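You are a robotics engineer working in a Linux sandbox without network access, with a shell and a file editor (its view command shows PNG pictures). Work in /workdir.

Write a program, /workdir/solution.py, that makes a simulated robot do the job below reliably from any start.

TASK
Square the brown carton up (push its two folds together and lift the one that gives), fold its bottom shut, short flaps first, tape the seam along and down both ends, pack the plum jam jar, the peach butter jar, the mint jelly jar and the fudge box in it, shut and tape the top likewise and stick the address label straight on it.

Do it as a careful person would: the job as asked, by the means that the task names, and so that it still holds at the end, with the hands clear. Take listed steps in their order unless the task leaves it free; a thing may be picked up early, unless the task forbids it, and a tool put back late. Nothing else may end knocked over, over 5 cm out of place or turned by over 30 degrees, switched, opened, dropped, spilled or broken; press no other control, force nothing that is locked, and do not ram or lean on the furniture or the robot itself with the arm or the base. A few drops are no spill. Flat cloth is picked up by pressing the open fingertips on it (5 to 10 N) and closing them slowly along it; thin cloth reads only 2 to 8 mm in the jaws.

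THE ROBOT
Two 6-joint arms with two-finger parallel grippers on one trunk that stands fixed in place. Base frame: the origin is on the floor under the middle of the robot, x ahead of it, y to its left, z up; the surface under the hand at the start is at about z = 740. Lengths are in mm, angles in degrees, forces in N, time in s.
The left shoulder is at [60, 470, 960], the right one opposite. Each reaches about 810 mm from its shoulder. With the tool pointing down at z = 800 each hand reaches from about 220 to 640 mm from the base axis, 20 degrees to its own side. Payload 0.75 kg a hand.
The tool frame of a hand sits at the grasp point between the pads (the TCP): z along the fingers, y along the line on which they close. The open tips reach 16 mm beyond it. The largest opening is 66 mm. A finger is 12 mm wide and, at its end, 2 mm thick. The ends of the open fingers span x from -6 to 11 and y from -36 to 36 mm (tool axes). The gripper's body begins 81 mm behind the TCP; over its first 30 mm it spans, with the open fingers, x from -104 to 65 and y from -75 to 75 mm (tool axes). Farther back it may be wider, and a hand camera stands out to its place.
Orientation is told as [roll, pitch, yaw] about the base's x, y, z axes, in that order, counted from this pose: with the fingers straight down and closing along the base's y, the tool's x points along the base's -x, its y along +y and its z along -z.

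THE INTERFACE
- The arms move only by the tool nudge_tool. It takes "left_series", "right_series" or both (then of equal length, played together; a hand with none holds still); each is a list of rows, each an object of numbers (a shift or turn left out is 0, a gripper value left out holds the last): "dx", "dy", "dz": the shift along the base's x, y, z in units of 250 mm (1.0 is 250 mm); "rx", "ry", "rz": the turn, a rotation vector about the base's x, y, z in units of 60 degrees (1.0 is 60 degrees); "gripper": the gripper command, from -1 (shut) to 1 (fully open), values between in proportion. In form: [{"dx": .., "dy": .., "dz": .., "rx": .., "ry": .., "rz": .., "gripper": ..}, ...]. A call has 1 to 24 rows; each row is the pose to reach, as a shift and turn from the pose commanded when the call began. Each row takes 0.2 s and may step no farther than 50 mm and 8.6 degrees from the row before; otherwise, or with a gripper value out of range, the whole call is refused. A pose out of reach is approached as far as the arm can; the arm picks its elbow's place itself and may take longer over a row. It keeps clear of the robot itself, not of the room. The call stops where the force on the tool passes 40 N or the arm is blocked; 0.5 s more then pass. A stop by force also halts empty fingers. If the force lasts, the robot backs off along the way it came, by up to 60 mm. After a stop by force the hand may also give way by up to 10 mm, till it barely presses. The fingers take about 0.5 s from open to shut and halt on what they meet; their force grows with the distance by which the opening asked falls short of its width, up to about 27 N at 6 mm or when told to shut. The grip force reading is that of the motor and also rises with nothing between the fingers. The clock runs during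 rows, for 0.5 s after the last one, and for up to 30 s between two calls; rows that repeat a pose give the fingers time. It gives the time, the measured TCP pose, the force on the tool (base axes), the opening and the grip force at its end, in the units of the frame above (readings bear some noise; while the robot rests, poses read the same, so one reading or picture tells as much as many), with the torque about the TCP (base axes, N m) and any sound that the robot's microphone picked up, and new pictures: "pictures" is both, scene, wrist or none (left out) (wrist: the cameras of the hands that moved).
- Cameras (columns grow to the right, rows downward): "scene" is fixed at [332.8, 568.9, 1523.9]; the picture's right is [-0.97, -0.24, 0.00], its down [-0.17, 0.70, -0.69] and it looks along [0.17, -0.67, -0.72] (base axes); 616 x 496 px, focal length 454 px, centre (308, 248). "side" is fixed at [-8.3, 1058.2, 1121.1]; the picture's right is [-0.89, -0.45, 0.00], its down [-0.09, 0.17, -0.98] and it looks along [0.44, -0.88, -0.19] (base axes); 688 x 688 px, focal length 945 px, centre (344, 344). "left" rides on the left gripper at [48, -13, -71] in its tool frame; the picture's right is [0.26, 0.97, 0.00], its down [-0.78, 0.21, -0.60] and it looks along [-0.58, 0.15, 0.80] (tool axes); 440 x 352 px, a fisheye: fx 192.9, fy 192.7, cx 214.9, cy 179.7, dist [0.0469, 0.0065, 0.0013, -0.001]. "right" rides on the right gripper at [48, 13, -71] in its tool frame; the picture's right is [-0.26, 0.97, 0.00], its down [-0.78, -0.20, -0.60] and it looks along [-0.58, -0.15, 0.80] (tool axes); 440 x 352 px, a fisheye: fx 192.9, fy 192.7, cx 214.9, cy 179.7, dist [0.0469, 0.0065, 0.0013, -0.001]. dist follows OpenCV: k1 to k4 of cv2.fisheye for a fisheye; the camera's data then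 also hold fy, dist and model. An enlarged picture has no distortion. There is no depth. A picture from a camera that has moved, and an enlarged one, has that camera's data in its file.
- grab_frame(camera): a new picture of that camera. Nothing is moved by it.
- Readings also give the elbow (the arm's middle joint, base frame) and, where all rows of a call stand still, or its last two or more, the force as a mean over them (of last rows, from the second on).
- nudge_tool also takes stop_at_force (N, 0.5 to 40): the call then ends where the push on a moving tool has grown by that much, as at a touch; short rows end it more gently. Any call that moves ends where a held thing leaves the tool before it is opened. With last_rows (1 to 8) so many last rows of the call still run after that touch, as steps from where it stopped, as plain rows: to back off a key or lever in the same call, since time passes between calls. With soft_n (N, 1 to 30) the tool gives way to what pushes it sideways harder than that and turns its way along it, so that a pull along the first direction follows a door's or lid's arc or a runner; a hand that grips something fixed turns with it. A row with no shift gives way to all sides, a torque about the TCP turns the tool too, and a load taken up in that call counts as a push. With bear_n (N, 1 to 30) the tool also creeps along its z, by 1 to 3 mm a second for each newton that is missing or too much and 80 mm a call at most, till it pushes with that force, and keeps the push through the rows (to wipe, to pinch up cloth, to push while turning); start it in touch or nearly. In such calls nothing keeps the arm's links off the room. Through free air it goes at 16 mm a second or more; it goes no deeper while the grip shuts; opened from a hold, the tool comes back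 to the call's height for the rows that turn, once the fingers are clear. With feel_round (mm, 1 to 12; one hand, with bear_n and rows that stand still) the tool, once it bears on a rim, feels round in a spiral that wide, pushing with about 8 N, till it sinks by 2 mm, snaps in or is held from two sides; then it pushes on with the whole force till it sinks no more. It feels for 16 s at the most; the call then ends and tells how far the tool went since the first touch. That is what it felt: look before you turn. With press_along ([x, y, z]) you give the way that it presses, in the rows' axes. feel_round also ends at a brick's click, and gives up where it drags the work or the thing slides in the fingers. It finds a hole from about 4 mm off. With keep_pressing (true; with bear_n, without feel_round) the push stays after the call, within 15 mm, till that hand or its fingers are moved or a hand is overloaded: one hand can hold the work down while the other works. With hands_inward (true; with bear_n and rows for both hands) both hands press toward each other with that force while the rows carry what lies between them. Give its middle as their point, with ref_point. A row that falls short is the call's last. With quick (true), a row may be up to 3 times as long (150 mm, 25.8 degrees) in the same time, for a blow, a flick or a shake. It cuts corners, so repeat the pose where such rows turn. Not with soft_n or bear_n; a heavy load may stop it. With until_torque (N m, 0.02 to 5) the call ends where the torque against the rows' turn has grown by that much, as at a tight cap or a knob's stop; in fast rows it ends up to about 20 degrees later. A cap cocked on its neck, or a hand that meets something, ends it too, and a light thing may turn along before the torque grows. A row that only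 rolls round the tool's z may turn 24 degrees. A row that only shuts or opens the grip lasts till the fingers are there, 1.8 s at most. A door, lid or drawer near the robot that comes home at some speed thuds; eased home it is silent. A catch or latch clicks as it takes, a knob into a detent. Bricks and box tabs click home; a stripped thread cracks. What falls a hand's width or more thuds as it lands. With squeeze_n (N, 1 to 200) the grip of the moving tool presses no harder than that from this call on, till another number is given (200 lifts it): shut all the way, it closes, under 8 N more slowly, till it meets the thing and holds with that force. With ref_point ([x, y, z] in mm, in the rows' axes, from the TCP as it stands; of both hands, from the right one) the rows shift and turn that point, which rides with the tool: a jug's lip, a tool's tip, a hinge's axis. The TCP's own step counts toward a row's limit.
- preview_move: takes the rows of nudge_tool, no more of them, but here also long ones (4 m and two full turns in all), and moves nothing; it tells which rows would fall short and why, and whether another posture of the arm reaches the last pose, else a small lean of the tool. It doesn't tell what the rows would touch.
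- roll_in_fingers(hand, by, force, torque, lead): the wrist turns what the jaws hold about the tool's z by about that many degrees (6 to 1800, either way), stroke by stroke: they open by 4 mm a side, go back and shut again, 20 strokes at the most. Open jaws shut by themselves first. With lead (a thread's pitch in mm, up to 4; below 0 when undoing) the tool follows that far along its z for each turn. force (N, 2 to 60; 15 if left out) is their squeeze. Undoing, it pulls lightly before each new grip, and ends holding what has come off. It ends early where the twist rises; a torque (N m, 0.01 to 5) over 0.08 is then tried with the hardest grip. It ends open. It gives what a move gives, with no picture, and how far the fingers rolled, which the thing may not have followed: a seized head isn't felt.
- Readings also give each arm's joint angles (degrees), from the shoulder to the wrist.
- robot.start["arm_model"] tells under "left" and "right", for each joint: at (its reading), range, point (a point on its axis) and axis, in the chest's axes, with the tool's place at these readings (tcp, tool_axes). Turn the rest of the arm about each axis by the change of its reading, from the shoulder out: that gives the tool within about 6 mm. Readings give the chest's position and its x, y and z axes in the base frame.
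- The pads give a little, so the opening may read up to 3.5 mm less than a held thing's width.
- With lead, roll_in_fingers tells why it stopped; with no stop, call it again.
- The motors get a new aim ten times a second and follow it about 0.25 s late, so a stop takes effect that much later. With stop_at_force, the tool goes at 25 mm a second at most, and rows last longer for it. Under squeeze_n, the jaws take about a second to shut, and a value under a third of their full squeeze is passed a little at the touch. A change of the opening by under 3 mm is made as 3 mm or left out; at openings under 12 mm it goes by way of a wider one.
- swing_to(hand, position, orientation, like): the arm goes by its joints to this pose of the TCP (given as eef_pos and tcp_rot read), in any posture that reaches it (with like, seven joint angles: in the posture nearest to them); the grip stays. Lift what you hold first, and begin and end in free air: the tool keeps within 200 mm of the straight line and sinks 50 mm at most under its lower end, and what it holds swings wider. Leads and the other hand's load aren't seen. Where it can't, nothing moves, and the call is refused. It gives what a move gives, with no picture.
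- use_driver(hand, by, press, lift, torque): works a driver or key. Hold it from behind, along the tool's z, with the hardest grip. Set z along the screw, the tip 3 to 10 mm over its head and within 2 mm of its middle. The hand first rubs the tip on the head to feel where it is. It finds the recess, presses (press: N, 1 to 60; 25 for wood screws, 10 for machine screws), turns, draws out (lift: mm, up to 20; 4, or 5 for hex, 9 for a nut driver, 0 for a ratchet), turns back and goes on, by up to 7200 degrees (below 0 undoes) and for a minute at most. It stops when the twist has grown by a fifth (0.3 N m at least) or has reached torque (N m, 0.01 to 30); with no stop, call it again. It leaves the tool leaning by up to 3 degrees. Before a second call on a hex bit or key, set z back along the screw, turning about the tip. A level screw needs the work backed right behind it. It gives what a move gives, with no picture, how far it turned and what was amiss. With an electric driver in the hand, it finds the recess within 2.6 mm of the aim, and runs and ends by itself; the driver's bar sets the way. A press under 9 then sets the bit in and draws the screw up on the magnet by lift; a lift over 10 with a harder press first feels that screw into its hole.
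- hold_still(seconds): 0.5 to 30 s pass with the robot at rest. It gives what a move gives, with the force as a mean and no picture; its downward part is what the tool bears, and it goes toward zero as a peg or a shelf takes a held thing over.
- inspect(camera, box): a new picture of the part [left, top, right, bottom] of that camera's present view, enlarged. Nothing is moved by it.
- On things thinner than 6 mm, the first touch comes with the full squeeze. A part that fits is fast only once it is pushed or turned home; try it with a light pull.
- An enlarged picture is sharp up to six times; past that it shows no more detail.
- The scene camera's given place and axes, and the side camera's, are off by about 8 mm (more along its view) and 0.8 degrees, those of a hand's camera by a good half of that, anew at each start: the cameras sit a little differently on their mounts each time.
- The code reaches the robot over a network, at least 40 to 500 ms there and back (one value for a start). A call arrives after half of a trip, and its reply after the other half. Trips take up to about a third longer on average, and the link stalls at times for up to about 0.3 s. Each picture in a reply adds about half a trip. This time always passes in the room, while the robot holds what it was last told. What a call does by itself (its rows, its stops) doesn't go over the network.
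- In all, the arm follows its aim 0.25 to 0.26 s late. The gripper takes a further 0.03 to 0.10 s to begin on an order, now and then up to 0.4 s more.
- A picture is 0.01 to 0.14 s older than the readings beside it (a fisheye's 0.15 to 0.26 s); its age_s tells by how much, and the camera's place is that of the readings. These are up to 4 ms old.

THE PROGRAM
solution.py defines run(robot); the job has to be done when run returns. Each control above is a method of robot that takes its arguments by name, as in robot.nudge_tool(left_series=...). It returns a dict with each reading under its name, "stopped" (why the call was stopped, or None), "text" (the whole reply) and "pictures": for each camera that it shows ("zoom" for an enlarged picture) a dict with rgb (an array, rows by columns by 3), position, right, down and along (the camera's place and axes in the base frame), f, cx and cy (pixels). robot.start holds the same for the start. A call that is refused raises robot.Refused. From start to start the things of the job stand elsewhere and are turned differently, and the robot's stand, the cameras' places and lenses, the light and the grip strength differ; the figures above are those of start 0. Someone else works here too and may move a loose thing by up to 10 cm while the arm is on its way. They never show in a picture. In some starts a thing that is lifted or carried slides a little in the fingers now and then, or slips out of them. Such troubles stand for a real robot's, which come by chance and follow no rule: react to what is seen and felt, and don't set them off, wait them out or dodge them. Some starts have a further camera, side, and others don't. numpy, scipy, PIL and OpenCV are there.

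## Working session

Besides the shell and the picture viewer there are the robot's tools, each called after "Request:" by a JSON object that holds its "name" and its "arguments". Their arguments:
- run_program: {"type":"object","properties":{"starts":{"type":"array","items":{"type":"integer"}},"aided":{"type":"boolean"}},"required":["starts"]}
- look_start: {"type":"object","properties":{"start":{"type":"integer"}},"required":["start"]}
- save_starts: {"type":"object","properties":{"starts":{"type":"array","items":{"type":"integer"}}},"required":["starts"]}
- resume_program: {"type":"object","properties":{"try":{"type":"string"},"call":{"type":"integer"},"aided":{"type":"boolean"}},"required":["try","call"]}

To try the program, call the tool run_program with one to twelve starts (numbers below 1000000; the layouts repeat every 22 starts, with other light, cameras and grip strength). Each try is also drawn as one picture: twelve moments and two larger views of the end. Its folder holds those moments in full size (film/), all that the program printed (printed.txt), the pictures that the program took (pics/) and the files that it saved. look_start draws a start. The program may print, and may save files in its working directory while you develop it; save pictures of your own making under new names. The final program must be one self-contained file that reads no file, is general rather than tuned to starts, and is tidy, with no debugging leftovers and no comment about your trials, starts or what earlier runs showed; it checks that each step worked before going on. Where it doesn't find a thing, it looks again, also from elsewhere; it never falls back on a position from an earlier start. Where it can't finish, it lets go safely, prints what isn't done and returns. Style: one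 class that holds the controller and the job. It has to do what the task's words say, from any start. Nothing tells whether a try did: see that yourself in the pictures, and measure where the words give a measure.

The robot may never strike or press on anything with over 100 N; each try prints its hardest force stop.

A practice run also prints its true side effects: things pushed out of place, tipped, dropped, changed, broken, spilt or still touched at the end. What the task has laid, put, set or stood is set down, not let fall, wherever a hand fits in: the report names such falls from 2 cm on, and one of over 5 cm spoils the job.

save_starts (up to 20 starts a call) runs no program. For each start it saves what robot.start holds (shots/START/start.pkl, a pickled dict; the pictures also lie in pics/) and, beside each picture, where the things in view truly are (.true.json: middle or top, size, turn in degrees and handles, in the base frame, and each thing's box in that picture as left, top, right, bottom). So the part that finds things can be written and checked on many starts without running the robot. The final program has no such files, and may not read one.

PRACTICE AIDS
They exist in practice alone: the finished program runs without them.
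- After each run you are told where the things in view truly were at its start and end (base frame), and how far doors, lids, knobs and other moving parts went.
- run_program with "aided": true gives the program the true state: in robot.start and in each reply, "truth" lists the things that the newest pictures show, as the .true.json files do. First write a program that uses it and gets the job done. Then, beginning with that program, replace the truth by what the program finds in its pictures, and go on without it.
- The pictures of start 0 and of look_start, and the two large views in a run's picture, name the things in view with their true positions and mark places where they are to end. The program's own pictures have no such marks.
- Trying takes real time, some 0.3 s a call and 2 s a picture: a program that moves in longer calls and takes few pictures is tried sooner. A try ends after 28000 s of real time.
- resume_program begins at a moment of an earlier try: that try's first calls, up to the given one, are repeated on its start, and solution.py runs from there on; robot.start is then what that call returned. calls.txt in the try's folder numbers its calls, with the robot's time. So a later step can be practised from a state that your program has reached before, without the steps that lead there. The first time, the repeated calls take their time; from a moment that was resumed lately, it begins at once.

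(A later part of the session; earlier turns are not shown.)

```bash
cd /workdir; ls; wc -l src/*.py exp/dev.py
```

```text
data
exp
lg
lib.py
mk
old
pics
pv
runs
shots
solution.py
src
start0
tools
view
  283 src/a_geometry.py
  223 src/b_control.py
   87 src/c_calibrate.py
   90 src/d_see.py
   96 src/e_fit.py
  124 src/j_find.py
  199 src/k_open.py
  177 src/m_pack.py
  158 src/n_shut.py
  156 src/o_tape.py
   61 src/p_label.py
   51 src/x_job.py
  129 exp/dev.py
 1834 total
```

```bash
cd /workdir; cat src/a_geometry.py src/b_control.py
```

```text
"""Builds a flat carton up, packs it, tapes it shut and labels it.

Lengths are in mm and angles in degrees. A pose is a pair (position, rotation matrix) in the
base frame; a waypoint may add the opening of the jaws as a third item.
"""
import itertools
import math
import re

import cv2
import numpy as np
from scipy.optimize import least_squares, minimize
from scipy.spatial.transform import Rotation


def vec(*values):
    return np.array(values, float)


X, Y, Z = np.eye(3)
DOWN = np.diag([-1., 1., -1.])
SIGN = {'left': 1, 'right': -1}
SIDE = {k: side for side, k in SIGN.items()}
SHOULDER = {'left': vec(60, 470, 960), 'right': vec(60, -470, 960)}
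UPPER_ARM, FOREARM, HAND, FINGERTIP = 305.9, 300., 199.7, 16.
FINGER_TAPER = 18
JOINT_LOW = vec(-175, -104, 2, -175, -105, -175)
JOINT_HIGH = vec(175, 70, 178, 175, 126, 175)
# Friction and sag leave each joint within this band round its command, before any load.
PLAY_LOW = vec(-.12, -.3, -.05, -.2, 0, -.17)
PLAY_HIGH = vec(.15, .75, .75, .2, .3, .15)
TABLE = 740.
PLATFORM = 185, 835  # front edge and top of the robot's own stand


def unit(v):
    v = np.asarray(v, float)
    return v / np.linalg.norm(v, axis=-1, keepdims=True)


def cos_sin(angle):
    return math.cos(math.radians(angle)), math.sin(math.radians(angle))


def bearing(v):
    return math.degrees(math.atan2(v[1], v[0]))


def wrap(angle, period=360):
    return (angle + period / 2) % period - period / 2


def rx(angle):
    c, s = cos_sin(angle)
    return np.array([[1, 0, 0], [0, c, -s], [0, s, c]])


def ry(angle):
    c, s = cos_sin(angle)
    return np.array([[c, 0, s], [0, 1, 0], [-s, 0, c]])


def rz(angle):
    c, s = cos_sin(angle)
    return np.array([[c, -s, 0], [s, c, 0], [0, 0, 1]])


def from_rotvec(v):
    return Rotation.from_rotvec(v, degrees=True).as_matrix()


def to_rotvec(rot):
    return Rotation.from_matrix(rot).as_rotvec(degrees=True)


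def blend(a, b, t):
    return a[0] + (b[0] - a[0]) * t, from_rotvec(to_rotvec(b[1] @ a[1].T) * t) @ a[1]


def apart(a, b):
    """Distance and angle between two poses."""
    return np.linalg.norm(a[0] - b[0]), np.linalg.norm(to_rotvec(a[1] @ b[1].T))


def hand(heading, pitch=90, roll=0):
    """Fingers pointing along `heading`, `pitch` below level, rolled about their own axis.

    Unrolled, the jaws close on a level line and the camera hangs on the near, lower side.
    """
    return rz(heading) @ ry(pitch - 90) @ DOWN @ rz(roll)


def tips_at(point, rot, *opening):
    return (point - rot[:, 2] * FINGERTIP, rot) + opening


def forward(side, q):
    k = -SIGN[side]
    waist = rz(k * q[0])
    elbow = SHOULDER[side] + waist @ ry(q[1] - 78.79) @ X * UPPER_ARM
    forearm = waist @ ry(q[1] + q[2] - 90)
    end = forearm @ rx(k * q[3]) @ ry(q[4]) @ rx(k * q[5])
    rot = np.c_[-end[:, 2], end[:, 1], end[:, 0]]
    return elbow + forearm[:, 0] * FOREARM + rot[:, 2] * HAND, rot


def inverse(side, point, rot):
    """Joint angles for both postures of the wrist; a wrist out of reach is drawn in."""
    k = -SIGN[side]
    wrist = point - rot[:, 2] * HAND - SHOULDER[side]
    d = min(np.linalg.norm(wrist), UPPER_ARM + FOREARM - 1)
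    rise = math.degrees(math.atan2(wrist[2], math.hypot(wrist[0], wrist[1])))
    up = math.degrees(math.acos((UPPER_ARM**2 + d * d - FOREARM**2) / (2 * UPPER_ARM * d)))
    down = math.degrees(math.acos((FOREARM**2 + d * d - UPPER_ARM**2) / (2 * FOREARM * d)))
    arm = [k * bearing(wrist), 78.79 - rise - up, 11.21 + up + down]
    m = (rz(bearing(wrist)) @ ry(down - rise)).T @ np.c_[rot[:, 2], rot[:, 1], -rot[:, 0]]
    bend = math.degrees(math.acos(np.clip(m[0, 0], -1, 1)))
    first, last = bearing((-m[2, 0], m[1, 0])), bearing((m[0, 2], m[0, 1]))
    return [vec(*arm, k * first, bend, k * last),
            vec(*arm, k * wrap(first + 180), -bend, k * wrap(last + 180))]


def joint_room(q):
    return min((q - JOINT_LOW).min(), (JOINT_HIGH - q).min())


def reach(side, point, rot):
    return np.linalg.norm(point - rot[:, 2] * HAND - SHOULDER[side])


def shoulder_load(q, payload):
    """Torque in N m that the arm and a payload in kg put on the shoulder."""
    upper, fore = UPPER_ARM * cos_sin(q[1] - 78.79)[0], FOREARM * cos_sin(q[1] + q[2] - 90)[0]
    tool = (ry(q[1] + q[2] - 90) @ rx(q[3]) @ ry(q[4]))[0, 0]
    return (2.29 * upper + 1.42 * fore + 100 * tool + payload * (upper + fore + HAND * tool)) / 102


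def within_reach(side, pose):
    """The pose, with the hand leant toward its shoulder as far as the arm needs."""
    point, rot = pose[:2]
    for _ in range(30):
        if reach(side, point, rot) < 590:
            break
        rot = from_rotvec(2 * unit(np.cross(rot[:, 2], point - SHOULDER[side]))) @ rot
    return (point, rot) + pose[2:]


def hand_outline(side, pose, opening):
    """Points on fingers, rail, cameras and wrist, for keeping the hand off things."""
    half = [(x * k, opening / 2 + y, z) for k in (1, -1)
            for x, y, z in ((6, 2, 16), (15, 13, -12), (24, 24, -40), (22, 24, -72))]
    half += [(x * k, y, z) for k in (1, -1) for x, y, z in (
        (15, 75, -80), (23, 40, -80), (30, 0, -80), (15, 75, -102), (30, 30, -140), (35, 35, -200))]
    half += [(-100, 21, -92), (-110, 21, -118), (-80, 21, -102), (-50, 21, -112)]
    lens = [(x, y - 13 * SIGN[side], z) for y in (-15, 15) for x, z in ((65, -74), (44, -60))]
    return pose[0] + np.r_[half, np.array(half) * (1, -1, 1), lens] @ pose[1].T


def outside(points, x, y, half_x, half_y, rounding):
    """How far points lie outside a rounded rectangle, seen from above."""
    out = np.abs(points[..., :2] - (x, y)) - (half_x, half_y)
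    return np.linalg.norm(np.maximum(out, 0), axis=-1) + np.minimum(out.max(-1), 0) - rounding


def level_grid(centre, half_x, half_y, step):
    x, y = (np.arange(-(half // step), half // step + 1) * step for half in (half_x, half_y))
    return np.stack(np.meshgrid(x, y, [0], indexing='ij'), -1)[:, :, 0] + centre


def block_distance(points, blocks, centre, yaw):
    """Least distance from points to a thing made of rounded blocks; below 0 inside it."""
    local = (points - (*centre[:2], TABLE)) @ rz(yaw)
    least = math.inf
    for *shape, height in blocks:
        least = min(least, np.maximum(outside(local, *shape), local[:, 2] - height).min())
    return least


def rectangle(half_x, half_y, z=0):
    """Points all round a level rectangle."""
    t = np.linspace(-1, 1, 12, endpoint=False)
    ring = np.r_[np.c_[t, t * 0 + 1], np.c_[t * 0 + 1, -t]]
    return np.c_[np.r_[ring, -ring] * (half_x, half_y), np.full(48, z)]


def cuboid(half_x, half_y, low, high):
    return np.array(list(itertools.product((-half_x, half_x), (-half_y, half_y), (low, high))), float)


def cylinder(x, y, radius, low, high):
    return np.array([vec(x, y, z) + rz(a) @ X * radius for a in range(0, 360, 12) for z in (low, high)])


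def carton_solids(shape, x, y, yaw, *bends):
    """The carton as convex solids, bent at a tube's sides, at its short flaps or at each long one."""
    if shape == 'flat':
        parts = [cuboid(122, HALF_FLAT, 0, 7)]
    elif shape == 'tube':
        c, s = cos_sin(*bends)
        ring = [(102, 1), (102 - 149 * c, 2 + 149 * s), (-102 - 149 * c, 2 + 149 * s), (-102, 1)]
        parts = [np.array([(end, *corner) for corner in pair for end in (-122, 122)])
                 for pair in zip(ring, ring[1:] + ring[:1])]
    elif shape == 'lying':
        parts = [cuboid(86, 76, 0, 206)]
    else:
        rim = RIMS[shape] - TABLE
        parts = [cuboid(103, 76, 0, rim)]
        short, left, right = (*bends, 0, 0) if shape in ('standing', 'open') else (90, *bends)
        for turn, hinge, half, bend in ((0, HALF_WIDTH, 100, left), (180, HALF_WIDTH, 100, right),
                                        (90, HALF_LENGTH, 72, short), (270, HALF_LENGTH, 72, short)):
            out, z = on_flap(hinge, min(bend, 90), 74)
            parts.append(np.array([(end, side, rim + up) for end in (-half, half)
                                   for side, up in ((hinge + 1.5, 0), (out, z))]) @ rz(turn).T)
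    return [(BROWN, corners @ rz(yaw).T + (x, y, TABLE)) for corners in parts]


def on_flap(hinge, angle, radius, out=0):
    """Distance from the carton's middle, and height, of a point on the outer face of a flap."""
    c, s = cos_sin(angle)
    return hinge - radius * s + (2 + out) * c, radius * c + (2 + out) * s


CARTON, GUN, FEEDER, FUDGE = 'brown carton', 'tape gun', 'label feeder', 'fudge box'
LABEL = 'address label'
JARS = 'plum jam jar', 'peach butter jar', 'mint jelly jar'
ITEMS = *JARS, FUDGE
# Each thing as rounded blocks: x and y of the middle, half length, half width, rounding, height.
BLOCKS = {'flat': [(0, 0, 122, 174, 0, 12)], 'tube': [(0, -15, 122, 118, 0, 152)],
          'standing': [(0, 0, 103, 76, 0, 245)], 'inverted': [(0, 0, 103, 76, 0, 174)],
          'lying': [(0, 0, 86, 76, 0, 206)],
          'open': [(0, 0, 103, 76, 0, 174)], 'shut': [(0, 0, 103, 76, 0, 103)],
          GUN: [(36, 8, 0, 0, 54, 58), (-90, -16, 68, 14, 0, 48), (60, -30, 94, 32, 0, 58)],
          FEEDER: [(0, 0, 60, 59, 0, 76)], LABEL: [(0, 0, 38, 57, 0, 76)],
          FUDGE: [(0, 0, 40, 22.5, 0, 40)], **{jar: [(0, 0, 0, 0, 26, 66)] for jar in JARS}}
# Tints against the table: warmth (red over blue), redness and brightness, as logarithms.
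BROWN, ORANGE, RED, GOLD = (.45, 0, 0), (.9, 0, -.25), (.85, .8, -.35), (.45, 0, .1)
WHITE, CREAM, SLATE, SHADE = (-.08, 0, .45), (.08, 0, .4), (-.1, 0, -.35), (.45, 0, -.5)
# How each thing looks from above: layers of (height, [rounded rectangle and its tint]).
PATTERNS = {
    CARTON: [(749, [(0, 0, 122, 174, 0, BROWN), (86, 27, 36, 2.5, 0, SHADE),
                    (-86, 27, 36, 2.5, 0, SHADE)])],
    GUN: [(796, [(36, 8, 0, 0, 53, ORANGE), (36, 8, 0, 0, 37, RED)]),
          (779, [(-93, -17, 65, 12, 0, RED)])],
    LABEL: [(815, [(0, 26, 52, 52, 0, SLATE), (0, 0, 38, 57, 0, WHITE), (0, -14, 33, 6.5, 0, RED)])],
    FUDGE: [(780, [(0, 0, 40, 22.5, 0, RED), (0, 0, 40, 15.5, 0, CREAM)])],
    **{jar: [(806, [(0, 0, 0, 0, 25, GOLD), (0, 0, 0, 0, 17, WHITE)])] for jar in JARS}}
GLASS = dict(zip(JARS, ((.18, .3, -.95), (.95, .05, -.55), (.08, -.68, -.55))))
LIKENESS = {CARTON: .4, GUN: .4, LABEL: .4, FUDGE: .5, **dict.fromkeys(JARS, .33)}
WHOLE_TABLE = vec(510, -40, TABLE), (270, 600)
TABLE_GRID = level_grid(WHOLE_TABLE[0], 280, 660, 5)
WIDTHS = {FUDGE: 45, **{jar: 52 for jar in JARS}}
HALF_LENGTH, HALF_WIDTH, HALF_FLAT = 101.5, 74.5, 174.
PACK_PITCH = 62
SEAM = -25  # the seam's heading at which the right arm bears the gun best
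HOLDING = hand(-75, 38, 180)
# The gun's frame: from the handle's middle toward the roller, toward the roll, and across.
GUN_CENTRE, ROLLER = vec(94.3, 17.2, 0), vec(234, -35, 0)
GUN_GRIP = vec(46, 0, -1), hand(180, 84)
GUN_SOLIDS = [(RED, cuboid(65, 10, -15, 15)), (ORANGE, cylinder(130, 25, 53, -27, 28)),
              (RED, cylinder(130, 25, 37, 27, 27))]
# For each shape of the carton: the height of its walls' top, and likely values of its bends.
RIMS = {'flat': TABLE, 'tube': TABLE, 'standing': 911, 'inverted': 911, 'lying': 946,
        'open': 840, 'shut': 840}
BENDS = {'flat': [()], 'tube': [(10,), (40,), (75,)], 'lying': [()],
         **dict.fromkeys(('standing', 'open'), [(0,), (45,), (85,)]),
         **dict.fromkeys(('inverted', 'shut'), [(85, 85), (50, 50), (50, 0), (0, 50)])}
# Joint angles from which a hand's camera sees the table, with every joint well exercised.
TOUR = np.array([
    (50, -15, 125, -45, 40, -115), (75, 25, 75, -65, 100, -120), (45, 15, 70, -15, 45, -160),
    (25, -15, 130, 60, 20, -160), (50, -25, 140, -45, 20, -40), (60, -20, 155, -130, 55, -15),
    (60, 25, 65, -30, 90, -15), (35, 0, 80, -10, 80, 35), (55, 35, 35, -15, 100, 50),
    (25, 35, 40, 50, 95, 40), (-5, 20, 60, 30, 110, -20), (-35, -35, 150, 85, 80, 40),
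    (0, -15, 105, 0, 70, 0)], float)


class Unfinished(Exception):
    """A step could not be done."""


class Bumped(Unfinished):
    """A hand met something that stopped it."""


class CartonPacker:
    """Controls both arms and does the job with them."""

    def __init__(self, robot):
        self.robot = robot
        self.reply, self.sounds = robot.start, []
        # Per arm: 6 joint offsets, 3 shoulder shifts, 3 camera shifts, 3 camera turns.
        self.errors = {side: np.zeros(15) for side in SIGN}
        self.payload = {side: 0. for side in SIGN}
        self.restart_from_readings()
        self.things = {}
        self.table_tint = {side: np.zeros(3) for side in SIGN}
        self.shape, self.bends, self.table = 'flat', (), None
        self.flat_place = self.swept = self.gun_home = self.gun_grip = None

    # ------------------------------------------------------------------ arms

    def call(self, control, **arguments):
        self.reply = control(**arguments)
        for line in re.findall('heard: (.*)', self.reply['text']):
            self.sounds += line.split(', ')

    def joints(self, side):
        return np.delete(vec(*self.reply[side + '_joint angles']), 2)

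    def true_pose(self, side, q):
        point, rot = forward(side, q + self.errors[side][:6])
        return point + self.errors[side][6:9], rot

    def pose(self, side):
        return self.true_pose(side, self.joints(side))

    def goal(self, side):
        return self.true_pose(side, self.aim[side])

    def opening(self, side):
        return self.reply[side + '_opening']

    def force(self, side):
        return vec(*self.reply[side + '_contact_force'])

    def torque(self, side):
        return vec(*self.reply[side + '_wrist_torque'])

    def postures(self, side, pose):
        error = self.errors[side]
        return [q - error[:6] for q in inverse(side, pose[0] - error[6:9], pose[1])]

    def nearest(self, side, pose, q):
        return min(self.postures(side, pose), key=lambda other: np.abs(other - q).sum())

    def play_band(self, side, q):
        load = shoulder_load(q, self.payload[side]) * vec(0, 1, 0, 0, 0, 0)
        return PLAY_LOW + .08 * load, PLAY_HIGH + .2 * load

    def command(self, side, q, play):
        return forward(side, q - play - self.trim[side])

    def plan_rows(self, paths, speed, turn):
        """Cuts straight paths into rows of (joints, play, command, opening) for each hand."""
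        state = {s: (self.aim[s], self.play[s], self.command(s, self.aim[s], self.play[s]))
                 for s in paths}
        begin = {s: self.goal(s) for s in paths}
        rows = []
        for waypoints in zip(*paths.values()):
            ends = dict(zip(paths, waypoints))
            spans = [apart(ends[s], begin[s]) for s in paths]
            count = math.ceil(max(max(d / speed, a / turn) for d, a in spans) * 5 - .01) or 1
            for i in range(1, count + 1):
                after = {}
                for s in paths:
                    q = self.nearest(s, blend(begin[s], ends[s], i / count), state[s][0])
                    play = np.clip(state[s][1] - 15 * (q - state[s][0]), *self.play_band(s, q))
                    after[s] = q, play, self.command(s, q, play)
                spans = [apart(after[s][2], state[s][2]) for s in paths]
                parts = math.ceil(max(max(d / 48, a / 8.2) for d, a in spans)) or 1
                for j in range(1, parts + 1):
                    rows.append({s: (*after[s][:2], blend(state[s][2], after[s][2], j / parts),
                                     ends[s][2:]) for s in paths})
                state = after
            begin = ends
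        return rows

    def move(self, speed=150., turn=35., hold=0, options=None, **paths):
        """Moves one hand or both through waypoints; False if the robot stopped on the way."""
        rows = self.plan_rows(paths, speed, turn)
        rows += rows[-1:] * hold
        for first in range(0, len(rows), 24):
            chunk, series = rows[first:first + 24], {}
            for s in paths:
                origin, axes = self.command(s, self.aim[s], self.play[s])
                series[s + '_series'] = []
                for _, _, (point, rot), opening in (row[s] for row in chunk):
                    values = np.r_[(point - origin) / 250, to_rotvec(rot @ axes.T) / 60,
                                   np.clip(np.divide(opening, 33) - 1, -1, 1)]
                    names = 'dx', 'dy', 'dz', 'rx', 'ry', 'rz', 'gripper'
                    series[s + '_series'].append(dict(zip(names, values.tolist())))
            self.call(self.robot.nudge_tool, **series, **(options or {}))
            if self.was_stopped():
                return False
            for s in paths:
                self.aim[s], self.play[s] = chunk[-1][s][:2]
        return True

    def was_stopped(self):
        reason = self.reply['stopped']
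        if reason:
            self.restart_from_readings()
            if 'left the tool' not in reason:
                raise Bumped(reason)
        return bool(reason)

    def restart_from_readings(self):
        """At the start, and after a stop, the robot holds its hands where they stand."""
        self.aim = {side: self.joints(side) for side in SIGN}
        self.play = {side: sum(self.play_band(side, self.aim[side])) / 2 for side in SIGN}
        self.trim = {side: np.zeros(6) for side in SIGN}

    def go(self, side, *waypoints, **how):
        return self.move(**{side: waypoints}, **how)

    def both(self, path, **how):
        """Moves both hands; `path` gives the waypoints for 1 (left) and -1 (right)."""
        return self.move(**{side: path(k) for side, k in SIGN.items()}, **how)

    def shifted(self, side, shift, *opening):
        point, rot = self.goal(side)
        return (point + shift, rot) + opening

    def shift(self, side, shift, *opening, **how):
        return self.go(side, self.shifted(side, shift, *opening), **how)

    def grip(self, side, opening, **options):
        return self.go(side, self.shifted(side, 0, opening), hold=2, options=options)

    def retrim(self, side, trim):
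        self.aim[side] = self.aim[side] + trim - self.trim[side]
        self.trim[side] = trim

    def settle(self, *sides, within=1.5):
        """In free air: takes out what the soft joints have left of a move. False if blocked."""
        goals, trims = {s: self.goal(s) for s in sides}, dict(self.trim)
        misses = dict.fromkeys(sides, math.inf)
        for attempt in range(3):
            before, misses = misses, {s: apart(self.pose(s), goals[s])[0] for s in sides}
            blocked = [s for s in sides if misses[s] > max(5, .85 * before[s])]
            off = blocked or [s for s in sides if misses[s] > within and attempt < 2]
            if not off:
                break
            for s in off:
                self.retrim(s, trims[s] if blocked else self.trim[s] + self.joints(s) - self.aim[s])
            if not self.move(**{s: [goals[s]] for s in off}) or blocked:
                self.trace('! blocked', off)
                return False
        return True

    def give(self, side):
        """How far a hand stands above its goal: the harder it presses, the farther."""
        return self.pose(side)[0][2] - self.goal(side)[0][2]

    def tips(self, side):
        point, rot = self.pose(side)
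        return point + rot[:, 2] * FINGERTIP

    def span(self):
        return np.linalg.norm(self.tips('left') - self.tips('right'))

    def lower(self, side, height, **how):
        """Goes on down until the hand, as measured, is at this height."""
        return self.shift(side, Z * (height - self.pose(side)[0][2]), speed=40, **how)

    def swing_joints(self, side, q):
        point, rot = forward(side, q)
        angles = Rotation.from_matrix(rot @ DOWN).as_euler('xyz', degrees=True)
        self.call(self.robot.swing_to, hand=side, position=point.tolist(),
                  orientation=angles.tolist(), like=np.insert(q, 2, 0).tolist())
        if self.was_stopped():
            return False
        self.aim[side] = self.joints(side)
        self.play[side] = np.clip(self.aim[side] - q, *self.play_band(side, q))
        self.trim[side] = self.aim[side] - q - self.play[side]
        return True

    def ease(self, side, q, poses):
        """How far the joints keep from their limits, and the wrist from straight, along a path."""
        least = math.inf
        for a, b in zip(poses, poses[1:]):
            for t in np.linspace(0, 1, 7):
                q = min((q + wrap(other - q) for other in self.postures(side, blend(a, b, t))),
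                        key=lambda other: np.abs(other - q).sum())
                least = min(least, joint_room(q), 3 * abs(q[4]))
        return least

    def sweeps_clear(self, side, a, b):
        """Whether the hand keeps off the things on the table while its joints go from a to b."""
        rooms = [self.clearance(hand_outline(side, self.true_pose(side, a + (b - a) * t), 66))
                 for t in np.linspace(0, 1, 15)]
        return min(rooms) > min(35, rooms[0] - 2, rooms[-1] - 2)

    def swing(self, side, pose, *then, flipped=False):
        """Goes to a pose through free air, in the posture that suits the poses that follow."""
        end, other = self.postures(side, pose)
        if flipped or then and (self.ease(side, end, (pose, *then))
                                < min(15, self.ease(side, other, (pose, *then)))):
            end = other
        away = vec(0, SIGN[side] * 40, 50)
        for out, back in sorted(itertools.product(range(4), repeat=2), key=sum):
            leave = within_reach(side, self.shifted(side, away * out))
            arrive = within_reach(side, (pose[0] + away * back, pose[1]))
            q = self.nearest(side, arrive, end) if back else end
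            if joint_room(q) < -2 and back or not self.sweeps_clear(
                    side, self.nearest(side, leave, self.aim[side]), q):
                continue
            if out:
                self.go(side, leave)
            try:
                self.swing_joints(side, q)
            except self.robot.Refused:
                continue
            if back:
                self.go(side, pose[:2])
            return
        raise Bumped(f'the {side} arm found no free way')
```

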